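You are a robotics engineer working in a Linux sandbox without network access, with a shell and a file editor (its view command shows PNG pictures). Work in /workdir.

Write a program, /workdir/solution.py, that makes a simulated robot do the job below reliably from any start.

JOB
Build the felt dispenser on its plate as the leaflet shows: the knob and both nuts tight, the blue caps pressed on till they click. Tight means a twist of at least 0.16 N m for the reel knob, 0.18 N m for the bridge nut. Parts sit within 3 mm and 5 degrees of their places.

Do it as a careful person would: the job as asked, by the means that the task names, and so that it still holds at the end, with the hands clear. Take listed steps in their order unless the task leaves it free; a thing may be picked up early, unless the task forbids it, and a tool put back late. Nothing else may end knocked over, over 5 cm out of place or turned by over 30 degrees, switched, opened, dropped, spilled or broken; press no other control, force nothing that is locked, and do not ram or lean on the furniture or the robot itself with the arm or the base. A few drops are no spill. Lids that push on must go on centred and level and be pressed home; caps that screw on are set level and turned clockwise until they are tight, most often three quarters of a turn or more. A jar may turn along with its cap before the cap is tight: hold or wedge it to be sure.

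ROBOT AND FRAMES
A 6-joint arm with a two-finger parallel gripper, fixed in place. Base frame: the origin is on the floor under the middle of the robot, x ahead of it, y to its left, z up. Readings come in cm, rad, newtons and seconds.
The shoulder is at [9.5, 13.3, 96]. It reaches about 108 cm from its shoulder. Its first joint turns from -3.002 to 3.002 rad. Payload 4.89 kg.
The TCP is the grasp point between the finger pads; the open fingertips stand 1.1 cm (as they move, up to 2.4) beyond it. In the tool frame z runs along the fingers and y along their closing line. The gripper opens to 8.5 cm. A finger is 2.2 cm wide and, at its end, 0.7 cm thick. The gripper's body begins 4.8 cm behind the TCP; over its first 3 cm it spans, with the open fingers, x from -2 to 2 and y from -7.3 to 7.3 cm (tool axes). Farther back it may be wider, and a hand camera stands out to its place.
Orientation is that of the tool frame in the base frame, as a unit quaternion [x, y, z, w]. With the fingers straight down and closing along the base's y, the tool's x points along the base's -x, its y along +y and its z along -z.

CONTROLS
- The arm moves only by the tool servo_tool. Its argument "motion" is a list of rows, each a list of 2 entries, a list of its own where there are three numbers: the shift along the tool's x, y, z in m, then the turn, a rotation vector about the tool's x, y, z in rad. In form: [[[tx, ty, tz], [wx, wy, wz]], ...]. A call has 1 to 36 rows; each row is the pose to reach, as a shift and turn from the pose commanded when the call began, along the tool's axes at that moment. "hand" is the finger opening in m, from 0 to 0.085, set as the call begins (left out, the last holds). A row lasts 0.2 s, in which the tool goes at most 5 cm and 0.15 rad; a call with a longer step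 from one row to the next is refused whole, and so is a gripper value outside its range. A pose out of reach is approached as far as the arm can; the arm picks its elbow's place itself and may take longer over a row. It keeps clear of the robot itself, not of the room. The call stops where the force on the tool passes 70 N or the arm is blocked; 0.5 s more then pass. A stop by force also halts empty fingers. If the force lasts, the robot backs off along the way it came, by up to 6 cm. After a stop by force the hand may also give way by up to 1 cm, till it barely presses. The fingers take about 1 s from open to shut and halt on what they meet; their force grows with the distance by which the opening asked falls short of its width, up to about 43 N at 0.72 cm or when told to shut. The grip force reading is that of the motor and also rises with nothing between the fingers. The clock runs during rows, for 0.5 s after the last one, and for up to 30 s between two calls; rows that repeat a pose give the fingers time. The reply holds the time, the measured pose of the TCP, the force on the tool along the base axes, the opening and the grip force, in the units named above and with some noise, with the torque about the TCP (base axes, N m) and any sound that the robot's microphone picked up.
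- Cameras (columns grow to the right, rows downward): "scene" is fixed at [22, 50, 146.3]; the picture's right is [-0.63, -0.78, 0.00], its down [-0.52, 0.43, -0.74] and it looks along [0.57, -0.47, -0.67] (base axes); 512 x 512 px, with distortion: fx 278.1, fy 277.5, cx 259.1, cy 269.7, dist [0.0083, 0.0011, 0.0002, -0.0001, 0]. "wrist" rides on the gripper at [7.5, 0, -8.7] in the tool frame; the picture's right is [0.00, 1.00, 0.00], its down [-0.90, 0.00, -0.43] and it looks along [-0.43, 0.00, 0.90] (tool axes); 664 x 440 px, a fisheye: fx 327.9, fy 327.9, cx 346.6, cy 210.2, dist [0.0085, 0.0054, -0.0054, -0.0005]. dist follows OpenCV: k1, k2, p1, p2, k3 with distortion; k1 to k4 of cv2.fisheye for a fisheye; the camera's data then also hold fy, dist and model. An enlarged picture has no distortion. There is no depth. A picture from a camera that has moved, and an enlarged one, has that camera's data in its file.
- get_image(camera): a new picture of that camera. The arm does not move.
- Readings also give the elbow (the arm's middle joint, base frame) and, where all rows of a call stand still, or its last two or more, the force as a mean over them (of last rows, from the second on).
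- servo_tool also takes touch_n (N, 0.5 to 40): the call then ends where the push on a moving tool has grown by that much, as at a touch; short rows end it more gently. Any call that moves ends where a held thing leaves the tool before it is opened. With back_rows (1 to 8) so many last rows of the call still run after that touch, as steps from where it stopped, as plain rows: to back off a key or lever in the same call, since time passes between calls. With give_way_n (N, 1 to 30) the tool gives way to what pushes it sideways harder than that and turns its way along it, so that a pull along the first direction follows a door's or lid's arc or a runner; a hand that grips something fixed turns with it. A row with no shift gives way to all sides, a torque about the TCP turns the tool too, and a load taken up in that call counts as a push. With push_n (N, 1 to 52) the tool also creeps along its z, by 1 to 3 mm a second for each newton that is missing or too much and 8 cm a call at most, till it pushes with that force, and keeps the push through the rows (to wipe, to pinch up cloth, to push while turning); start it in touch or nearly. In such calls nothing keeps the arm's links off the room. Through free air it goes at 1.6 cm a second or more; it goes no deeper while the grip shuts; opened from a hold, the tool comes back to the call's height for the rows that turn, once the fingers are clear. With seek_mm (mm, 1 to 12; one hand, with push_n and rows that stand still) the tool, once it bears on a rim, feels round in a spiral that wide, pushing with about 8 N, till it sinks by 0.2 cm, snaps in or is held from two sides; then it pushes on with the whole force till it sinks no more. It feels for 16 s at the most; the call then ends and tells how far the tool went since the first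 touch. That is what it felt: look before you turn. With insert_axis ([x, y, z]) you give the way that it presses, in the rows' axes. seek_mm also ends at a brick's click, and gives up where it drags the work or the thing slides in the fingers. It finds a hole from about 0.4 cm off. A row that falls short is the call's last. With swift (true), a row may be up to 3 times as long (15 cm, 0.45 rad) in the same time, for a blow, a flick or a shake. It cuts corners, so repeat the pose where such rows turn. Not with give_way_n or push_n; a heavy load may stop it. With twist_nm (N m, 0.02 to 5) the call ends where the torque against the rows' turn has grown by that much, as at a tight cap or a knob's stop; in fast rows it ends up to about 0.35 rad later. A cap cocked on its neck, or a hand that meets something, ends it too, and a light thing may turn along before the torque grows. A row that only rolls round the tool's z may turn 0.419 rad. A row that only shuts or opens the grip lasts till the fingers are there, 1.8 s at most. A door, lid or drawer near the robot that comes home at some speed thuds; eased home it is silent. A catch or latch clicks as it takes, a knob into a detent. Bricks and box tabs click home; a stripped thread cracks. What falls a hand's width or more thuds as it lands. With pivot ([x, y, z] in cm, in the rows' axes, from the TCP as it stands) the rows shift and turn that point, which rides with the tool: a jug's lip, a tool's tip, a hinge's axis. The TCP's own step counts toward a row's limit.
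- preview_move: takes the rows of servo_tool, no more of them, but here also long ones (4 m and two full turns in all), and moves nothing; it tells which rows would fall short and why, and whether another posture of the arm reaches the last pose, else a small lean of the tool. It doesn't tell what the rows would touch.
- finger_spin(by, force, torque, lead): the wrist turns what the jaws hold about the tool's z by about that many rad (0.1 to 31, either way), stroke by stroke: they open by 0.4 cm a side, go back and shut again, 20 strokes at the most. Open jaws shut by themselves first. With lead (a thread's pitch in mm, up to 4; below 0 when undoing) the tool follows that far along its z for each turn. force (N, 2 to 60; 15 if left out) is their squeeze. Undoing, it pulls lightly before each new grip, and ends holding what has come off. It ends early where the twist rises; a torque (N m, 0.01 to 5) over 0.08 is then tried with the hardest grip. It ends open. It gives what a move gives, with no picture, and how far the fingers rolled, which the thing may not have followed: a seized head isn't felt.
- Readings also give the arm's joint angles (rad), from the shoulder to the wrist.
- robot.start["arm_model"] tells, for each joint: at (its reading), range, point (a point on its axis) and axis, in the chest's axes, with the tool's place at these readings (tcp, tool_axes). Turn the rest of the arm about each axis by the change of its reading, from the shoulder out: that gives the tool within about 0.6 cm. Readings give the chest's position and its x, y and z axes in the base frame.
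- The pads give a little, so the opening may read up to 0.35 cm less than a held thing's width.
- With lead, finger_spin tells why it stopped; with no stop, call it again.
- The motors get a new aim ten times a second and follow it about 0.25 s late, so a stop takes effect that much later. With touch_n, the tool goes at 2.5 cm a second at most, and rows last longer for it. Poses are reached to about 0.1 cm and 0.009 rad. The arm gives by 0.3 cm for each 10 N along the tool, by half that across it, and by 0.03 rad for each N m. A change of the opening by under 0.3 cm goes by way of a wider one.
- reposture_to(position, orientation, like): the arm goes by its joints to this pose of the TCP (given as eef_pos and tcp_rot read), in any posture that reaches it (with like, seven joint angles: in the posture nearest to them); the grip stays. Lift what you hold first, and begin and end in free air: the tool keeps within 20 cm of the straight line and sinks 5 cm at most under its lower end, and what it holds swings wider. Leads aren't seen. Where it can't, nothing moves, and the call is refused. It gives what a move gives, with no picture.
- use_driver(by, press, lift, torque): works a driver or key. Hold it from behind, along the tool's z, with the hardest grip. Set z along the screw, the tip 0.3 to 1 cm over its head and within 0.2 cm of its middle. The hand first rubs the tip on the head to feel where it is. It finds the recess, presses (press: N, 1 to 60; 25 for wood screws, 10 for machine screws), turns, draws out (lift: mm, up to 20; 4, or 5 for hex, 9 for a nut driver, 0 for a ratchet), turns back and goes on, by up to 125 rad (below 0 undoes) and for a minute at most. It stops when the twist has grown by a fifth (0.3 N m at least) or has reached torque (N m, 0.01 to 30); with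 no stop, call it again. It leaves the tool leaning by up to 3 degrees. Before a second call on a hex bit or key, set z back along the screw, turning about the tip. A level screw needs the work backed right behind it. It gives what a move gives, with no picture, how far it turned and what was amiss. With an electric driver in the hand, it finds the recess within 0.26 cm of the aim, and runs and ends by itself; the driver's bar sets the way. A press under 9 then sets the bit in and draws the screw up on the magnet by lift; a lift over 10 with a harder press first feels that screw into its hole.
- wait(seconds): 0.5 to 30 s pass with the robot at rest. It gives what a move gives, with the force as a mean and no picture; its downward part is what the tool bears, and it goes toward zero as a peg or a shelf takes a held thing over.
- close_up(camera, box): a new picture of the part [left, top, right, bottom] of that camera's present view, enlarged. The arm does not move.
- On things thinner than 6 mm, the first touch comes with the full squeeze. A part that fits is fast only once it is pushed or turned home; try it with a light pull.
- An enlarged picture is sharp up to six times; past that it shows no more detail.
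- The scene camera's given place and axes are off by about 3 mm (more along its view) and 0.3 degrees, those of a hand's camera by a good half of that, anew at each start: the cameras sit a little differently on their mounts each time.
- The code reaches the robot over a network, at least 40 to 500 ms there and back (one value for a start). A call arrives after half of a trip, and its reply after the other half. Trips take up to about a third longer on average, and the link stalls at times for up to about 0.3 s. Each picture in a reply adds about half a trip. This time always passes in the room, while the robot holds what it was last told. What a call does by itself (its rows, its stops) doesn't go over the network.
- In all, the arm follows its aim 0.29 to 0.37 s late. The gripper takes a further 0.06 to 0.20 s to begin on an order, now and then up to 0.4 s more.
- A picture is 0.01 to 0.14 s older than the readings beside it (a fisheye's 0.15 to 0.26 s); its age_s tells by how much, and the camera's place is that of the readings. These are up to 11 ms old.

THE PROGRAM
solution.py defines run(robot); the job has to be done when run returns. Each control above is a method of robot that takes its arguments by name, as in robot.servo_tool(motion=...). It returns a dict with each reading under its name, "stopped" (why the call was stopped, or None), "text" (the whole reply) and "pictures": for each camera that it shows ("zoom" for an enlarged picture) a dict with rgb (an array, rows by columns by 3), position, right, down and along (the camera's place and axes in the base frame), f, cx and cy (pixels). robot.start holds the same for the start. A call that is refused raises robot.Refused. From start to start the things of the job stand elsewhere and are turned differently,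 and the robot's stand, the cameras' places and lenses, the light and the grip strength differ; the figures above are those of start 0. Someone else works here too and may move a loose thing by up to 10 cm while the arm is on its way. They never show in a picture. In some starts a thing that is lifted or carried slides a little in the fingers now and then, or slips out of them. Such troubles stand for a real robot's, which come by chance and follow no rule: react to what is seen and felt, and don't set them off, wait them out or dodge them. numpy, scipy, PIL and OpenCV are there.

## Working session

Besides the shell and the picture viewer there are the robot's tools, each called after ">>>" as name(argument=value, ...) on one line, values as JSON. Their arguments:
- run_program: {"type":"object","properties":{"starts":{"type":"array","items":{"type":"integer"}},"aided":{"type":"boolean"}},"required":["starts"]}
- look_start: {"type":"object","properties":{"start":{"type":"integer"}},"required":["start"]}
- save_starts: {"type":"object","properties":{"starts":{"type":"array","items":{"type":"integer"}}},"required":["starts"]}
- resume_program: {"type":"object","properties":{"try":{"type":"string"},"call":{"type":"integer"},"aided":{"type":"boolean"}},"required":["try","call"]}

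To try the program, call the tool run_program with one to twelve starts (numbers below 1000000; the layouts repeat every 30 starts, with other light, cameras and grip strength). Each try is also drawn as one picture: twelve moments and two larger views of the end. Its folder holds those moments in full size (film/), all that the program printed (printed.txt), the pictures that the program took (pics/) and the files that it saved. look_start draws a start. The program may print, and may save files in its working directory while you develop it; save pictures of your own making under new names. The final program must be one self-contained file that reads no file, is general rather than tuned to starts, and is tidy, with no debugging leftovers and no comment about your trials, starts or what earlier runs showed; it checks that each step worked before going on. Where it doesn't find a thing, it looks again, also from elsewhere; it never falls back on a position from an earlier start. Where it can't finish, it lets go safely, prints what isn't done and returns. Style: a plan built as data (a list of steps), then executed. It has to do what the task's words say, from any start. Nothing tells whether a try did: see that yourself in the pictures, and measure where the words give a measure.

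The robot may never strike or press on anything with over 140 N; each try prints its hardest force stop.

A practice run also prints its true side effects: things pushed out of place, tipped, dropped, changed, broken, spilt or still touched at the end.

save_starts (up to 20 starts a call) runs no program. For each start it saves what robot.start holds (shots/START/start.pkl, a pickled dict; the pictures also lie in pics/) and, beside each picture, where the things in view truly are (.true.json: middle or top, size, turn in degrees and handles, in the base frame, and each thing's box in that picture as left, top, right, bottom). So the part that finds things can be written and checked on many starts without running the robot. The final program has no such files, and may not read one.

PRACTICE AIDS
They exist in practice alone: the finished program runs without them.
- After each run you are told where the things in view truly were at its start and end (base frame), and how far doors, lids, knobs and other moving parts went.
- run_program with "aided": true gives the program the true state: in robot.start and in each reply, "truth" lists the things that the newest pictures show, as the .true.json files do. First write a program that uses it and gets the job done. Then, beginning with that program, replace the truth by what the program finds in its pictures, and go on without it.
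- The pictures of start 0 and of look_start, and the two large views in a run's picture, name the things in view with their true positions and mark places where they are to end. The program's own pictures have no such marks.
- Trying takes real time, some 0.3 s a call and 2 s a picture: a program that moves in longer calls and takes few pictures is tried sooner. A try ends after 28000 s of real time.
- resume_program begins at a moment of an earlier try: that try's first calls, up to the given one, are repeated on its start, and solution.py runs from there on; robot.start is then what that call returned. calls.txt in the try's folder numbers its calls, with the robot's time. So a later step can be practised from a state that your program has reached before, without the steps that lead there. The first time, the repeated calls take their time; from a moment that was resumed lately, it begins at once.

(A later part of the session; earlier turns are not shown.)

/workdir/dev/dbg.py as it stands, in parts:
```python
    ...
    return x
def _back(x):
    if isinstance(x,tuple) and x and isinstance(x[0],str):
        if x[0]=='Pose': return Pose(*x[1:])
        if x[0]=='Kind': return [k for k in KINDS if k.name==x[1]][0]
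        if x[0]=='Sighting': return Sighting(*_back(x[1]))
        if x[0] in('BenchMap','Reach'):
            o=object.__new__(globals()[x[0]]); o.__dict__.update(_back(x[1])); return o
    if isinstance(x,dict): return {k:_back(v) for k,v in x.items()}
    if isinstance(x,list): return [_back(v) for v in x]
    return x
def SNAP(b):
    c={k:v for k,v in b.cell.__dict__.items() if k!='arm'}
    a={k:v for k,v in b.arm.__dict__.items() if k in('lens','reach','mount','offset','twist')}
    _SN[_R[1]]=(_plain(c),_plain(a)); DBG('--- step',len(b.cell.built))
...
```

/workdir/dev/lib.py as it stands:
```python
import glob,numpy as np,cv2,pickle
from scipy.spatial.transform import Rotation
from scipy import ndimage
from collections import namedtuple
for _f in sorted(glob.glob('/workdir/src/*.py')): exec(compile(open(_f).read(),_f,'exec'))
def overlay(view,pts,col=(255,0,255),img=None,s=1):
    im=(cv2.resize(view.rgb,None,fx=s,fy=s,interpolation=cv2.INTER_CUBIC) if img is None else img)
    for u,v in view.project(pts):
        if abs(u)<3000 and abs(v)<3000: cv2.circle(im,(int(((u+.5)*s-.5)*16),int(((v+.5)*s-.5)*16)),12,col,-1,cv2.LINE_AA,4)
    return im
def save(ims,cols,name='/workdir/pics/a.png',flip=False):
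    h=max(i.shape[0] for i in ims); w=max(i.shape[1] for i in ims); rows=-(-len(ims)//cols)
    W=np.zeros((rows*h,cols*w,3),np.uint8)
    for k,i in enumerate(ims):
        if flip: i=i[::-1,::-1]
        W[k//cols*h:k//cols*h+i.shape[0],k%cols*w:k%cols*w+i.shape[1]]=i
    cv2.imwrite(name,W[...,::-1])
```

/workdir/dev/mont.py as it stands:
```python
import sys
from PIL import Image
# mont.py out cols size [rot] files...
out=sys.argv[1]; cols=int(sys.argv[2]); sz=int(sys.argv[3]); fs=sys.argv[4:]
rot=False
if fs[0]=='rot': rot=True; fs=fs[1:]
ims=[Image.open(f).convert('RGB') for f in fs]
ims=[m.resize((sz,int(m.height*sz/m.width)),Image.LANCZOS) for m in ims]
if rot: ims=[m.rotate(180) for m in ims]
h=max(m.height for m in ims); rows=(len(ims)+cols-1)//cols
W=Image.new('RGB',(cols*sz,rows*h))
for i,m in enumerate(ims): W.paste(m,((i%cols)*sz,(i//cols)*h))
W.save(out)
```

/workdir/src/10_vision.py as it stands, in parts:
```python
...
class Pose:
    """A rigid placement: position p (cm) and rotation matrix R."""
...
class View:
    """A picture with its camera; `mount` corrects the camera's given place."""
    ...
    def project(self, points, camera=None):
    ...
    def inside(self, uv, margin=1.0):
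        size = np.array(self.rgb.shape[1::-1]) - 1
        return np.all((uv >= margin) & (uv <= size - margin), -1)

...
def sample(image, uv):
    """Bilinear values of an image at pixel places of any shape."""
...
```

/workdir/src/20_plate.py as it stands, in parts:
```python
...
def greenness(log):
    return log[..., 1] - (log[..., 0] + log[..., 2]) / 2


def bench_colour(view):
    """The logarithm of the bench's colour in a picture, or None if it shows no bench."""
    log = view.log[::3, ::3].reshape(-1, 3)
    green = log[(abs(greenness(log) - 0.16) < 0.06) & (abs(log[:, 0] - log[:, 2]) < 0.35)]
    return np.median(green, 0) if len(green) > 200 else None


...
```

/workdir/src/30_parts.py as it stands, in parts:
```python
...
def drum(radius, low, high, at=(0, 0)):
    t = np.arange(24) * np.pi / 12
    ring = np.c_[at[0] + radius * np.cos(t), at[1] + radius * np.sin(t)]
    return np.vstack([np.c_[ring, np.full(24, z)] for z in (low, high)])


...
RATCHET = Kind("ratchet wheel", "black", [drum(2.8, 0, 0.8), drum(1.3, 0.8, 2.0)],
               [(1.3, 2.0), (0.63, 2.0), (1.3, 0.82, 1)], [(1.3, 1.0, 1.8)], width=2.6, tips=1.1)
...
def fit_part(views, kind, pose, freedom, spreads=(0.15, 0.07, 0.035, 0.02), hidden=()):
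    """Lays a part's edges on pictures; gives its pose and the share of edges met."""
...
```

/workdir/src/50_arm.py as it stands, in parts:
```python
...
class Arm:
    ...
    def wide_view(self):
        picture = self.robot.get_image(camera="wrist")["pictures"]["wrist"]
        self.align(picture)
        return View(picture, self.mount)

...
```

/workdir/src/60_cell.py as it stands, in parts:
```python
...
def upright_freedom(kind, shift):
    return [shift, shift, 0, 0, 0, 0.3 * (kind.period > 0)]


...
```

```bash
cd /workdir; cut -c1-260 runs/013_start3/dbg.txt | grep -v 'near\|closed\|--- step' | tail -n +3
```

```text
[30 41s] loose [('felt reel', 0.99), ('pawl', 0.97), ('reel flange', 0.96), ('guide roller', 0.94), ('bridge bar', 0.94), ('guide roller', 0.94), ('ratchet wheel', 0.92), ('pinch roller', 0.89), ('knurled roller', 0.88), ('reel flange', 0.88), ('bridge nut', 0
[32 51s] grip ratchet wheel [-32.8  24.1] 1.0 [0.24 0.   0.  ]
[39 61s]    held [ 0.01  0.01 -0.01] [ 0.   0.2 -0. ] 0.89 2.64
[40 62s]  hover 0.5 0.02 [ 0.03 -0.04  0.01]
[41 68s]  down [0.03 0.02 0.03] [-0.6 -0.2 -0.3] True
[41 68s]  done True [0.03 0.02 0.03]
[44 71s]  check [ 0.    0.02 -0.04] 0.0 0.7
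[47 74s] grip pawl [ -5.6 -13.9] 0.75 [2.22 0.   0.  ]
[55 92s]    held [0.01 0.01 0.  ] [-0.3  0.4 -0.6] 0.94 1.79
[56 94s]  hover 0.28 -1.16 [ 0.01  0.02 -0.05]
[57 96s]  down [-0.   -0.04 -0.02] [-1.3  4.2  4. ] False
[57 96s]  done True [-0.   -0.04 -0.02]
[60 99s]  check [-0.01 -0.02 -0.02] -0.2 0.96
[63 103s] grip reel flange [-27.9   3.7] 1.0 [0.25 0.   0.  ]
[72 116s]    held [-0.01  0.01  0.02] [ 0.  -0.1  0. ] 0.96 2.37
[73 117s]  hover 0.46 -0.06 [ 0.06 -0.01  0.1 ]
[74 122s]  down [ 0.    0.01 -0.03] [-0.3  0.7  2.8] False
[74 122s]  done True [ 0.    0.01 -0.03]
[77 125s]  check [-0.   -0.01 -0.  ] -0.0 0.88
[80 128s] grip felt reel [-1.3 15.1] 1.0 [-0.12  0.    0.  ]
[87 139s]    held [0.01 0.01 0.03] [-0.  -0.1 -0. ] 0.91 5.81
[88 140s]  hover 0.5 0.01 [-0.03 -0.02  0.04]
[89 145s]  down [-0.08  0.04 -0.06] [ 0.1 -0.6 -0.1] False
[89 145s]  done True [-0.08  0.04 -0.06]
[92 147s]  check [-0.02 -0.09 -0.06] -0.0 0.93
[95 151s] grip reel flange [-43.1  -9.2] 1.0 [0.54 0.   0.  ]
[104 165s]    held [-0.01  0.01  0.05] [ 0.  -0.2  0. ] 0.98 2.35
[105 166s]  hover 0.5 -0.04 [ 0.06  0.04 -0.  ]
[106 169s]  down [-0.07 -0.   -0.09] [-0.9  0.7  4.2] False
[106 169s]  done True [-0.07 -0.   -0.09]
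[109 173s]  check [ 0.01 -0.08 -0.06] -0.0 0.92
[111 175s] grip reel knob [-19.1   9. ] 0.95 [1.1 0.  0. ]
[120 190s]    held [-0.06  0.01  0.03] [-0.3 -0.6 -0.5] 0.85 3.17
[121 191s]  hover 0.5 0.04 [-0.02  0.01  0.12]
[122 192s]  touch [0.01 0.02 0.73] [-0.7  0.   0.4]
[123 262s]  spin [0.03 0.03 0.58] 4.8  | fingers rolled: 18.675 | strokes: 7
[124 330s]  spin [0.04 0.03 0.42] 4.8  | fingers rolled: 15.708 | strokes: 6
[125 366s]  spin [0.06 0.04 0.47] 4.8 the twist at the wrist rose to the torque asked for | fingers rolled: 3.159 | strokes: 4
[125 366s]  done True [0.06 0.04 0.47]
[128 368s]  check [ 0.01 -0.01  0.02] 32.6 0.9
[130 372s] grip pinch roller [36.2 -4.6] 1.0 [-0.67  0.    0.  ]
[138 384s]    held [-0.02  0.01  0.08] [0.5 0.2 0. ] 0.98 2.95
[139 385s]  hover 0.5 -0.03 [ 0.01 -0.01 -0.01]
[140 388s]  down [ 0.02 -0.07 -0.02] [-1.8  4.7  4. ] False
[140 388s]  done True [ 0.02 -0.07 -0.02]
[143 392s]  check [ 0.04  0.   -0.1 ] -0.0 0.82
[145 394s] grip knurled roller [  6.8 -13.2] 1.0 [-0.31  0.    0.  ]
[153 405s]    held [-0.03  0.01  0.04] [-0.1 -0.1 -0. ] 0.95 2.96
[155 407s]  hover 0.5 -0.01 [ 0.02 -0.06  0.01]
[156 411s]  down [ 0.01  0.06 -0.02] [-1.5  0.3  3.1] False
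[156 411s]  done True [ 0.01  0.06 -0.02]
[159 415s]  check [0.   0.01 0.  ] -0.0 0.67
[161 418s] grip spacer [ 43.6 -11.3] 1.0 [-0.81  0.    0.  ]
[169 431s]    held [0.02 0.01 0.02] [0.1 0.3 0. ] 0.78 1.8
[171 434s]  hover 0.39 0.01 [-0.04 -0.01  0.08]
[172 439s]  down [-0.04 -0.03 -0.02] [-4.3  2.   1.5] False
[172 439s]  done True [-0.04 -0.03 -0.02]
[175 442s]  check [ 0.03  0.05 -0.08] 0.0 0.74
[178 446s] grip spacer [23.2 -7.9] 1.0 [-0.54  0.    0.  ]
[186 457s]    held [0.05 0.02 0.04] [-0.2  0.2 -0. ] 0.78 1.8
[188 460s]  hover 0.39 0.03 [0.05 0.03 0.01]
[189 465s]  down [-0.04 -0.01 -0.01] [-0.5  1.2  3.6] False
[189 465s]  done True [-0.04 -0.01 -0.01]
[192 469s]  check [0.05 0.01 8.27] -0.0 0.7
[195 473s] grip bridge bar [34.4 16.4] 0.98 [5.27 0.   0.  ]
[203 485s]    held [-0.03  0.02  0.05] [-0.6  0.  -0.1] 0.99 2.38
[204 487s]  hover 0.42 0.04 [0.02 0.03 0.07]
[205 489s]  down [-0.13 -0.03 -0.03] [ 0.6  0.  -0.5] False
[205 489s]  done True [-0.13 -0.03 -0.03]
[208 492s]  check [-0.06 -0.03 -0.1 ] 0.2 0.92
[210 495s] grip bridge nut [27.1 -2.3] 1.0 [-0.55  0.    0.  ]
[218 506s]    held [-0.    0.02  0.03] [-0.  -0.3  0. ] 0.92 2.56
[219 507s]  hover 0.5 0.01 [ 0.02  0.   -0.05]
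[220 509s]  touch [-0.04  0.01  0.71] [-0.4  0.2  0.9]
[221 575s]  spin [-0.07 -0.01  0.23] 3.83  | fingers rolled: 18.675 | strokes: 7
[222 639s]  spin [-0.09  0.    0.11] 3.83  | fingers rolled: 15.882 | strokes: 6
[223 674s]  spin [-0.06 -0.03  0.1 ] 3.83 the twist at the wrist rose to the torque asked for | fingers rolled: 3.491 | strokes: 4
[223 674s]  done True [-0.06 -0.03  0.1 ]
[226 677s]  check [ 0.   -0.01 -0.03] -0.0 0.86
[228 679s] grip bridge nut [28.5 -8.1] 1.0 [-0.61  0.    0.  ]
[236 691s]    held [0.   0.02 0.03] [-0.4 -0.3 -0. ] 0.9 2.6
[238 693s]  hover 0.5 0.04 [-0.   -0.04  0.04]
[239 695s]  touch [-0.02  0.01  0.7 ] [-0.6  1.4  0.2]
[240 761s]  spin [-0.   -0.04  0.37] 3.83  | fingers rolled: 18.85 | strokes: 7
[241 826s]  spin [-0.02  0.    0.06] 3.83  | fingers rolled: 15.708 | strokes: 6
[242 884s]  spin [-0.04  0.01  0.02] 3.83 the twist at the wrist rose to the torque asked for | fingers rolled: 6.318 | strokes: 7
[242 884s]  done True [-0.04  0.01  0.02]
[245 887s]  check [-0.02 -0.03 -0.04] -0.0 0.82
[247 890s] grip guide roller [21.3 13.9] 1.0 [-0.39  0.    0.  ]
[255 901s]    held [-0.02  0.01 -0.  ] [ 0.  -0.3  0. ] 0.93 3.0
[256 902s]  hover 0.45 -0.53 [0.05 0.01 0.01]
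[257 905s]  down [-0.01  0.06 -0.02] [ 1.3 -1.6  3.7] False
[257 905s]  done True [-0.01  0.06 -0.02]
[260 909s]  check [-0.05 -0.02  0.01] -0.0 0.86
[263 913s] grip guide roller [34.3  5.1] 1.0 [-0.58  0.    0.  ]
[271 924s]    held [-0.01  0.01  0.03] [-0.  -0.1  0. ] 0.95 3.05
[273 926s]  hover 0.43 -0.72 [-0.05 -0.03  0.02]
[274 930s]  down [-0.06  0.02 -0.01] [-1.1  0.1  5.4] False
[274 930s]  done True [-0.06  0.02 -0.01]
[277 933s]  check [-0.03 -0.06 -0.03] -0.0 0.85
[279 936s] grip axle cap [40.7 -1.4] 1.0 [-0.69  0.    0.  ]
[286 947s]    held [-0.01  0.02  0.05] [-0.3  0.2  0. ] 0.98 1.76
[287 948s]  hover 0.3 -0.04 [ 0.01  0.03 -0.05]
[288 950s]  down [-0.01 -0.05  0.05] [2.  3.3 2.3] False
[289 952s]  press [-1.1  6.7 21.1]  | heard: snap
[289 952s]  done True [-0.    0.02 -0.09]
[292 956s]  check [-0.01  0.02 -0.11] 0.0 0.98
[294 958s] grip axle cap [19.3 -0.9] 0.99 [-0.64  0.    0.  ]
[301 968s]    held [-0.04  0.    0.08] [ 0.5  0.2 -0. ] 0.93 1.83
[303 971s]  hover 0.3 0.01 [-0.   -0.    0.05]
[304 972s]  down [ 0.01 -0.01 -0.04] [0.2 0.4 3.6] False
[305 975s]  press [-5.1  3.6 20.7]  | heard: snap
[305 975s]  done True [-0.02 -0.03 -0.17]
[308 978s]  check [ 0.02  0.   -0.12] 0.0 0.99
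[309 980s] cpu 17 wall 565
```

```bash
cd /workdir && for s in 1 9 4; do echo == $s; cut -c1-260 runs/013_start$s/dbg.txt | grep -v '^  File\|^    ' | tail -n 14; done
```

```text
== 1
[161 431s]  touched [-0.04 -0.01  1.35]
[165 439s] grip knurled roller [ 6.  10.2] -0.32 [-3.7   0.44  0.  ]
[167 446s]  near [-0.    0.03] 0.86
[169 449s]  touched [ 0.04 -0.1   1.19]
[173 457s] grip knurled roller [ 6.  10.2] -0.29 [-3.7   0.36  0.  ]
[175 464s]  near [-0.01  0.03] 0.86
[177 467s]  touched [-0.02 -0.07  1.31]
[181 475s] grip knurled roller [ 6.  10.2] -0.31 [-3.7   0.36  0.  ]
[183 482s]  near [-0.02  0.02] 0.87
[185 485s]  touched [ 0.   -0.04  1.36]
[186 486s] Traceback (most recent call last):
<run_path>.Unfinished: the knurled roller could not be picked up

[186 486s] cpu 16 wall 322
== 9
[16 22s] leaflet [-0.5 24.   0. ] -0.1
[30 45s] plate [ 52.313 -52.237  76.927] -2.3565 [ 0.152 -0.112 -0.058] [-0.0026  0.0012 -0.0017] 0.89
[30 45s] loose [('felt reel', 0.96), ('guide roller', 0.94), ('reel flange', 0.93), ('pinch roller', 0.92), ('bridge bar', 0.9), ('guide roller', 0.87), ('reel flange', 0.85), ('reel knob', 0.83), ('pawl', 0.81), ('bridge nut', 0.78), ('axle cap', 0.76), ('knu
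[30 45s] --- step 0
[30 45s] lost ratchet wheel
[46 77s] Traceback (most recent call last):
<run_path>.Unfinished: no ratchet wheel was found

[46 77s] cpu 11 wall 75
== 4
[129 189s]  touched [0.02 0.   1.54]
[133 193s] grip reel knob [ 1.7 10.1] -1.82 [-0.39  0.    0.  ]
[135 196s]  near [0.04 0.01] 0.74
[137 198s]  touched [ 0.01 -0.03  1.53]
[141 203s] grip reel knob [ 1.7 10.1] -1.81 [-0.24  0.    0.  ]
[143 205s]  near [ 0.02 -0.01] 0.73
[145 208s]  touched [-0.06 -0.02  1.55]
[149 212s] grip reel knob [ 1.6 10.1] -1.81 [-0.19  0.    0.  ]
[151 215s]  near [ 0.01 -0.04] 0.77
[153 218s]  touched [-0.08 -0.04  1.55]
[154 219s] Traceback (most recent call last):
<run_path>.Unfinished: the reel knob could not be picked up

[154 219s] cpu 12 wall 192
```

```bash
cd /workdir && grep -n 'grip\|near\|touched' runs/013_start1/dbg.txt | tail -n 20 | head -8; grep 'loose' runs/013_start9/dbg.txt; python3 dev/mont.py pics/a.png 3 600 runs/013_start1/pics/{165,168}_zoom.png runs/013_start4/pics/{134,136}_zoom.png runs/013_start9/pics/{003,017}_zoom.png; ls runs/013_start1/film | tail -5
```

```text
62:[124 361s] grip pinch roller [37.1  7. ] 1.0 [-1.37  0.    0.  ]
63:[126 364s]  near [0.02 0.08] 1.0
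71:[141 385s] grip knurled roller [ 6.  10.2] -0.31 [-3.7   0.36  0.  ]
72:[143 392s]  near [-0.03 -0.01] 0.87
73:[145 395s]  touched [-0.04 -0.15  1.25]
74:[149 403s] grip knurled roller [ 6.  10.2] -0.31 [-3.7   0.36  0.  ]
75:[151 410s]  near [-0.02  0.03] 0.86
76:[153 413s]  touched [-0.05 -0.03  1.35]
[30 45s] loose [('felt reel', 0.96), ('guide roller', 0.94), ('reel flange', 0.93), ('pinch roller', 0.92), ('bridge bar', 0.9), ('guide roller', 0.87), ('reel flange', 0.85), ('reel knob', 0.83), ('pawl', 0.81), ('bridge nut', 0.78), ('axle cap', 0.76), ('knurled roller', 0.75), ('spacer', 0.73), ('bridge nut', 0.73), ('spacer', 0.7), ('axle cap', 0.63)]
07_149s.png
08_179s.png
09_355s.png
10_421s.png
11_486s.pngTraceback (most recent call last):
  File "/workdir/dev/mont.py", line 7, in <module>
    ims=[Image.open(f).convert('RGB') for f in fs]
         ~~~~~~~~~~^^^
    fp = builtins.open(filename, "rb")
FileNotFoundError: [Errno 2] No such file or directory: 'runs/013_start1/pics/165_zoom.png'
```

View /workdir/pics/a.png

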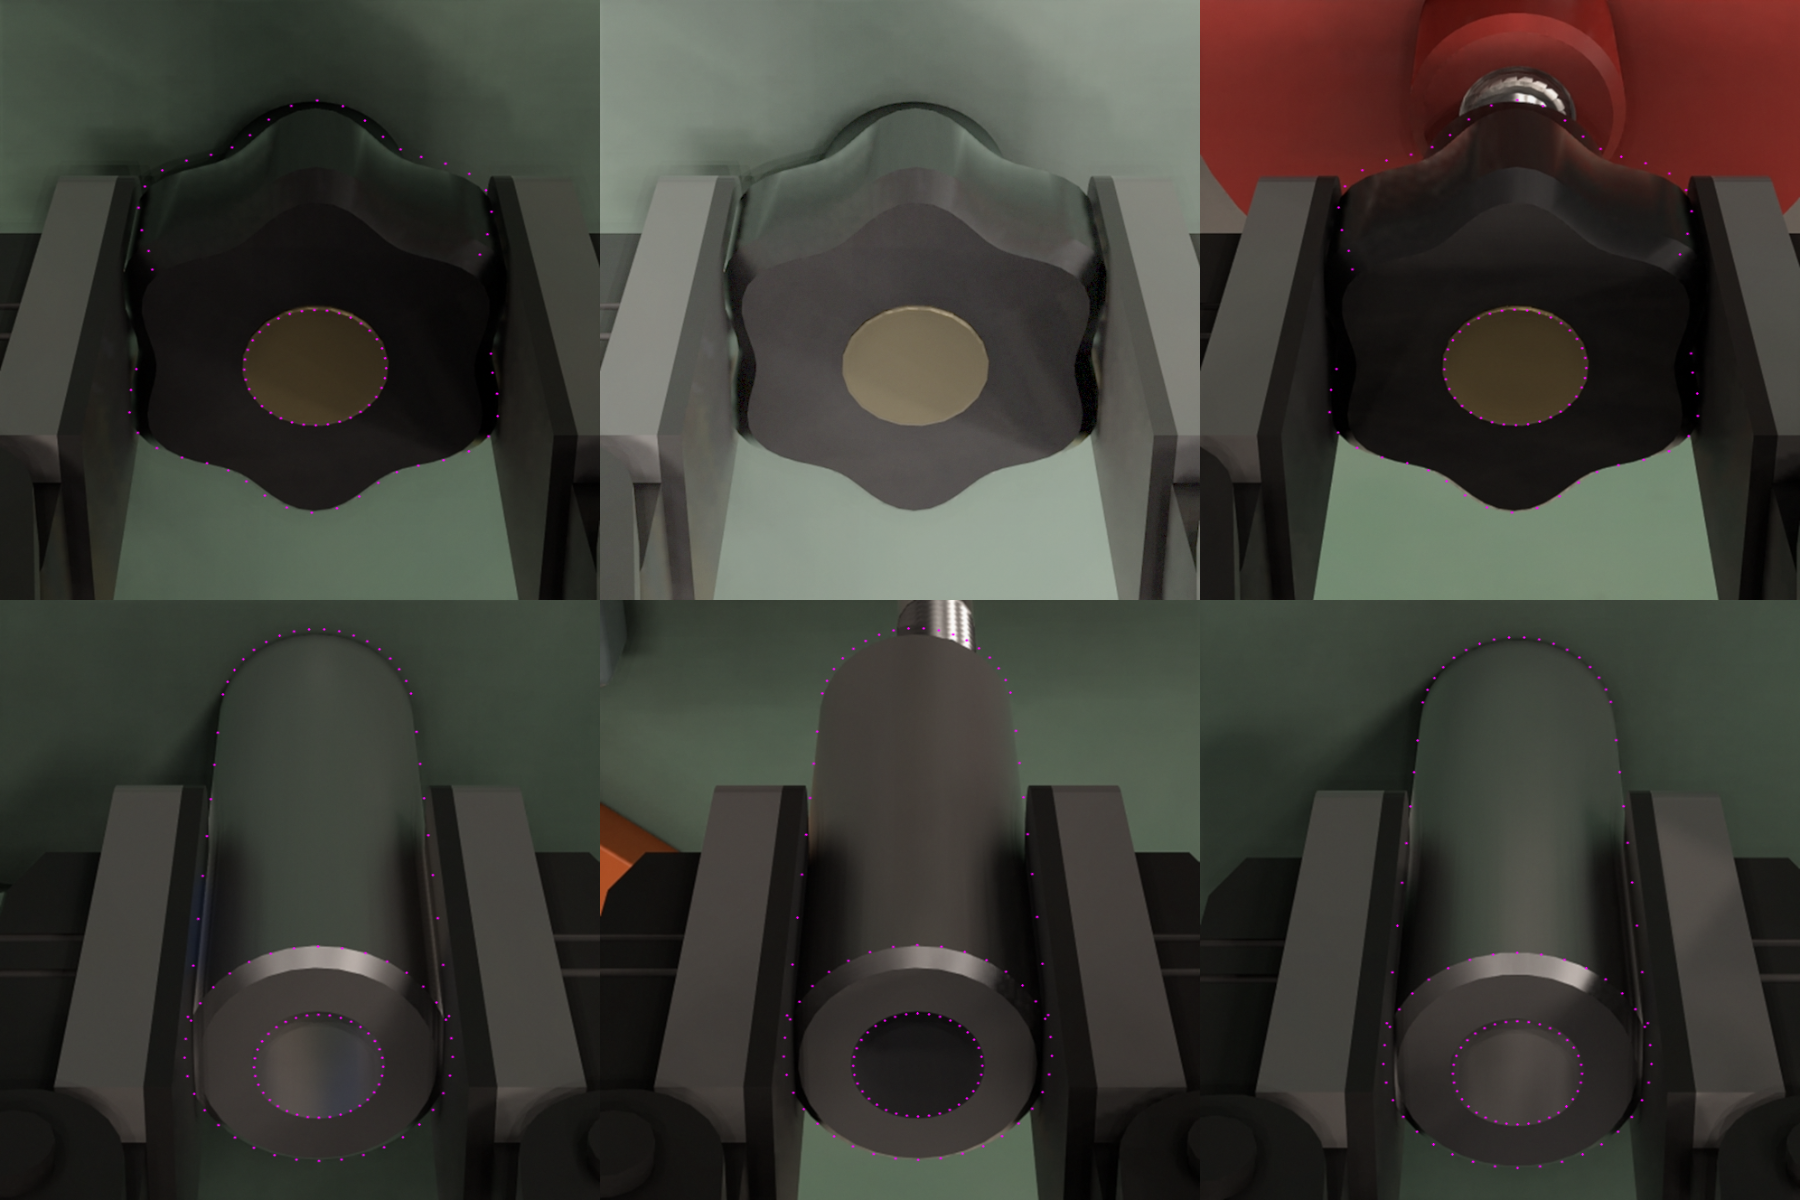

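```bash
cd /workdir && ls runs/013_start1/pics | grep png | tr '\n' ' '; echo; ls runs/013_start4/pics | grep png | tr '\n' ' ' | tail -c 300; grep close_up runs/013_start1/calls.txt | tail -8
```

```text
000_scene.png 000_wrist.png 002_zoom.png 005_zoom.png 007_zoom.png 010_zoom.png 012_zoom.png 014_zoom.png 017_zoom.png 019_zoom.png 022_zoom.png 024_zoom.png 027_zoom.png 029_zoom.png 032_zoom.png 034_zoom.png 037_zoom.png 040_zoom.png 042_zoom.png 048_zoom.png 055_zoom.png 059_zoom.png 061_zoom.png 068_zoom.png 074_zoom.png 077_zoom.png 080_zoom.png 086_zoom.png 092_zoom.png 096_zoom.png 098_zoom.png 104_zoom.png 110_zoom.png 112_zoom.png 115_zoom.png 120_zoom.png 126_zoom.png 129_zoom.png 131_zoom.png 138_zoom.png 150_zoom.png 152_zoom.png 154_zoom.png 160_zoom.png 168_zoom.png 170_zoom.png 172_zoom.png 179_zoom.png 181_zoom.png 188_zoom.png 190_zoom.png 196_zoom.png 199_zoom.png 205_zoom.png 207_zoom.png 214_zoom.png 216_zoom.png 
 082_zoom.png 088_zoom.png 095_zoom.png 098_zoom.png 101_zoom.png 109_zoom.png 115_zoom.png 117_zoom.png 119_zoom.png 125_zoom.png 131_zoom.png 133_zoom.png 135_zoom.png 142_zoom.png 144_zoom.png 151_zoom.png 153_zoom.png 160_zoom.png 162_zoom.png 169_zoom.png 171_zoom.png 178_zoom.png 180_zoom.png 157 421.2 s close_up
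159 428.2 s close_up
165 439.2 s close_up
167 446.1 s close_up
173 457.2 s close_up
175 464.1 s close_up
181 475.2 s close_up
183 482.2 s close_up
```

```bash
cd /workdir && cat >> dev/lib.py <<'EOF'
import json,os
def rundir(r): return r if os.path.isdir(str(r)) else glob.glob(f'/workdir/runs/*{r}')[-1]
def piclist(run):
    d=rundir(run)
    calls=[int(l.split()[0]) for l in open(d+'/calls.txt') if 'close_up' in l or 'get_image' in l]
    fs=sorted((f for f in glob.glob(d+'/pics/*.png') if not os.path.basename(f).startswith('000')),key=lambda f:int(os.path.basename(f).split('_')[0]))
    return dict(zip(calls[-len(fs):],fs))
def loadpic(f):
    p=json.load(open(f[:-3]+'json')); p['rgb']=cv2.imread(f)[...,::-1].copy(); return p
def pic(run,call): return loadpic(piclist(run)[call])
def snap(run,call=None):
    """Cell and arm stand-ins of a run, at the last snapshot before a call."""
    g=globals()
    if '_back' not in g:
        s=open('/workdir/dev/dbg.py').read(); exec(s[s.index('def _back'):s.index('def SNAP')],g)
    S=pickle.load(open(rundir(run)+'/snap.pkl','rb'))
    k=max(c for c in S if call is None or c<=call)
    arm=object.__new__(Arm); arm.__dict__.update(_back(S[k][1]))
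    cell=object.__new__(Cell); cell.__dict__.update(_back(S[k][0])); cell.arm=arm
    b=object.__new__(Builder); b.arm=arm; b.cell=cell; b.held=None
    return b
def DBG(*a): print(*a)
def KEEP(*a): pass
def show(items,cols=3,size=600,flip=False):
    save([cv2.resize(pic(r,c)['rgb'],(size,size),interpolation=cv2.INTER_AREA) for r,c in items],cols,flip=flip)
EOF
cat > dev/show.py <<'EOF'
import sys
exec(open('/workdir/dev/lib.py').read())
# show.py cols size run:call,call ...
show([(a.split(':')[0],int(c)) for a in sys.argv[3:] for c in a.split(':')[1].split(',')],int(sys.argv[1]),int(sys.argv[2]),True)
EOF
python3 dev/show.py 3 560 013_start1:165,167 013_start4:135 013_start4:133 013_start9:2,16
```

```text
(no output)
```

View /workdir/pics/a.png

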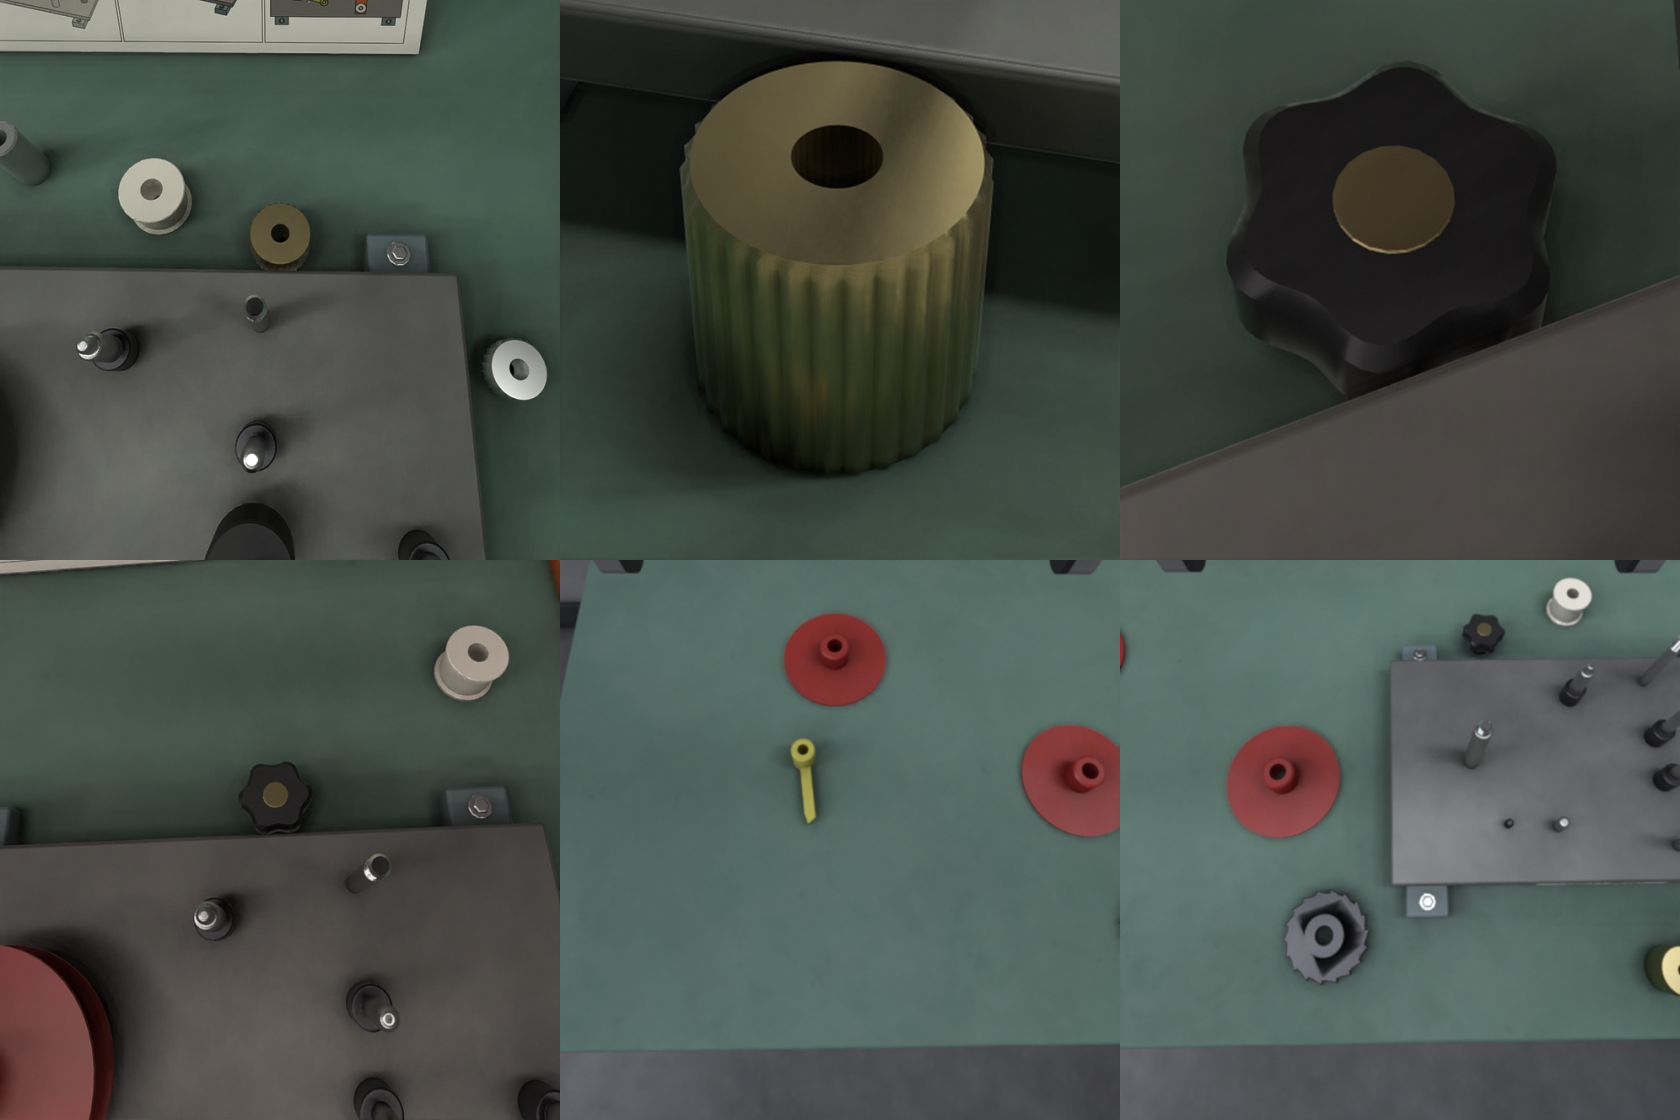

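```bash
cd /workdir && cat > dev/c3.py <<'EOF'
exec(open('/workdir/dev/lib.py').read())
b=snap('013_start9'); cell=b.cell
for call in (2,14,16):
    v=View(pic('013_start9',call),b.arm.mount); bench=bench_colour(v)
    P=Pose([57.6,-30.8,73.95])
    uv=v.project(P(drum(2.0,.8,.8)))
    if not v.inside(uv).all(): continue
    l=sample(v.log,uv)-bench
    print(call,np.percentile(l.mean(-1),[10,50,90]).round(2),np.percentile(greenness(l),[10,50,90]).round(2),np.percentile(l[:,0]-l[:,2],[10,50,90]).round(2))
    print(fit_part([v],RATCHET,P,upright_freedom(RATCHET,.3),(.15,.07,.04))[1])
EOF
python3 dev/c3.py; cat dev/det.py | head -40
```

```text
16 [-0.96 -0.24  0.13] [-0.18 -0.17 -0.16] [0.07 0.08 0.09]
0.9384378657958078
import sys,json,collections,time; sys.path.insert(0,'dev'); from lib import *
def truth(i):
    th={}
    for c in('scene','wrist'):
        for t in json.load(open(f'shots/{i%30}/pics/000_{c}.true.json'))['things']: th[(t['name'],tuple(t['centre']))]=t
    return list(th.values())
if __name__=='__main__':
  for f in sys.argv[1:]:
    i=int(f.split('start')[1]); L=pickle.load(open(f+'/log.pkl','rb')); T=truth(i)
    pose,_,s=fit_plate(L['cal'][:1],Pose(*L['plate0']).shifted([0,0,.2]),Pose([0,0,0]),[.8,.4,.2,.1],False)
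    pose,mount,s=fit_plate(L['cal'],pose,Pose([0,0,0]),[.2,.1,.05,.03],True)
    ims=[];S=[]; t0=time.time()
    for p in L['sur']:
        v=View(p,mount); C=Colours(v,bench_colour(v),plate_solids(pose)); im=v.rgb.copy()
        cv2.drawContours(im,cv2.findContours((C.known<.5).astype(np.uint8),0,1)[0],-1,(255,255,0),1)
        for k in KINDS:
            for s in C.find(k,pose.p[2]-3):
                if s.score<.3: continue
                q,sh=fit_part([v],k,s.pose,[.3,.3,0,0,0,.1*(k.period>0)],(.15,.07,.04))
                S.append((k,q,s.score,sh)); 
        ims.append(im)
    print(f,round(time.time()-t0,1))
    used=set()
    for t in T:
        c=np.array(t['centre'][:2])
        if t['name']=='pawl': c=c-2.1*np.array([np.cos(np.radians(t['yaw'])),np.sin(np.radians(t['yaw']))])
        near=[j for j,s in enumerate(S) if np.linalg.norm(s[1].p[:2]-c)<2.5]; used|=set(near)
        good=[S[j] for j in near if S[j][0].name==t['name']]; bad=[S[j] for j in near if S[j][0].name!=t['name']]
        g=max(good,key=lambda s:s[2]*s[3],default=None); b=max(bad,key=lambda s:s[2]*s[3],default=None)
        if g is None or g[2]<.7 or g[3]<.6 or (b and b[2]*b[3]>.6*g[2]*g[3]) or np.linalg.norm(g[1].p[:2]-c)>.25:
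            print('  ',t['name'],g and (round(g[2],2),round(g[3],2),np.linalg.norm(g[1].p[:2]-c).round(2)),b and (b[0].name,round(b[2],2),round(b[3],2)))
    print('   extra',[(s[0].name,pose.inv()(s[1].p)[:2].round().tolist(),round(s[2],2),round(s[3],2)) for j,s in enumerate(S) if j not in used and s[2]*s[3]>.2])
  save([cv2.resize(i,(440,440),interpolation=cv2.INTER_AREA) for i in [ims[j] for j in(1,2,3,4,0,7,6,5)][::1]],4,flip=True)
```

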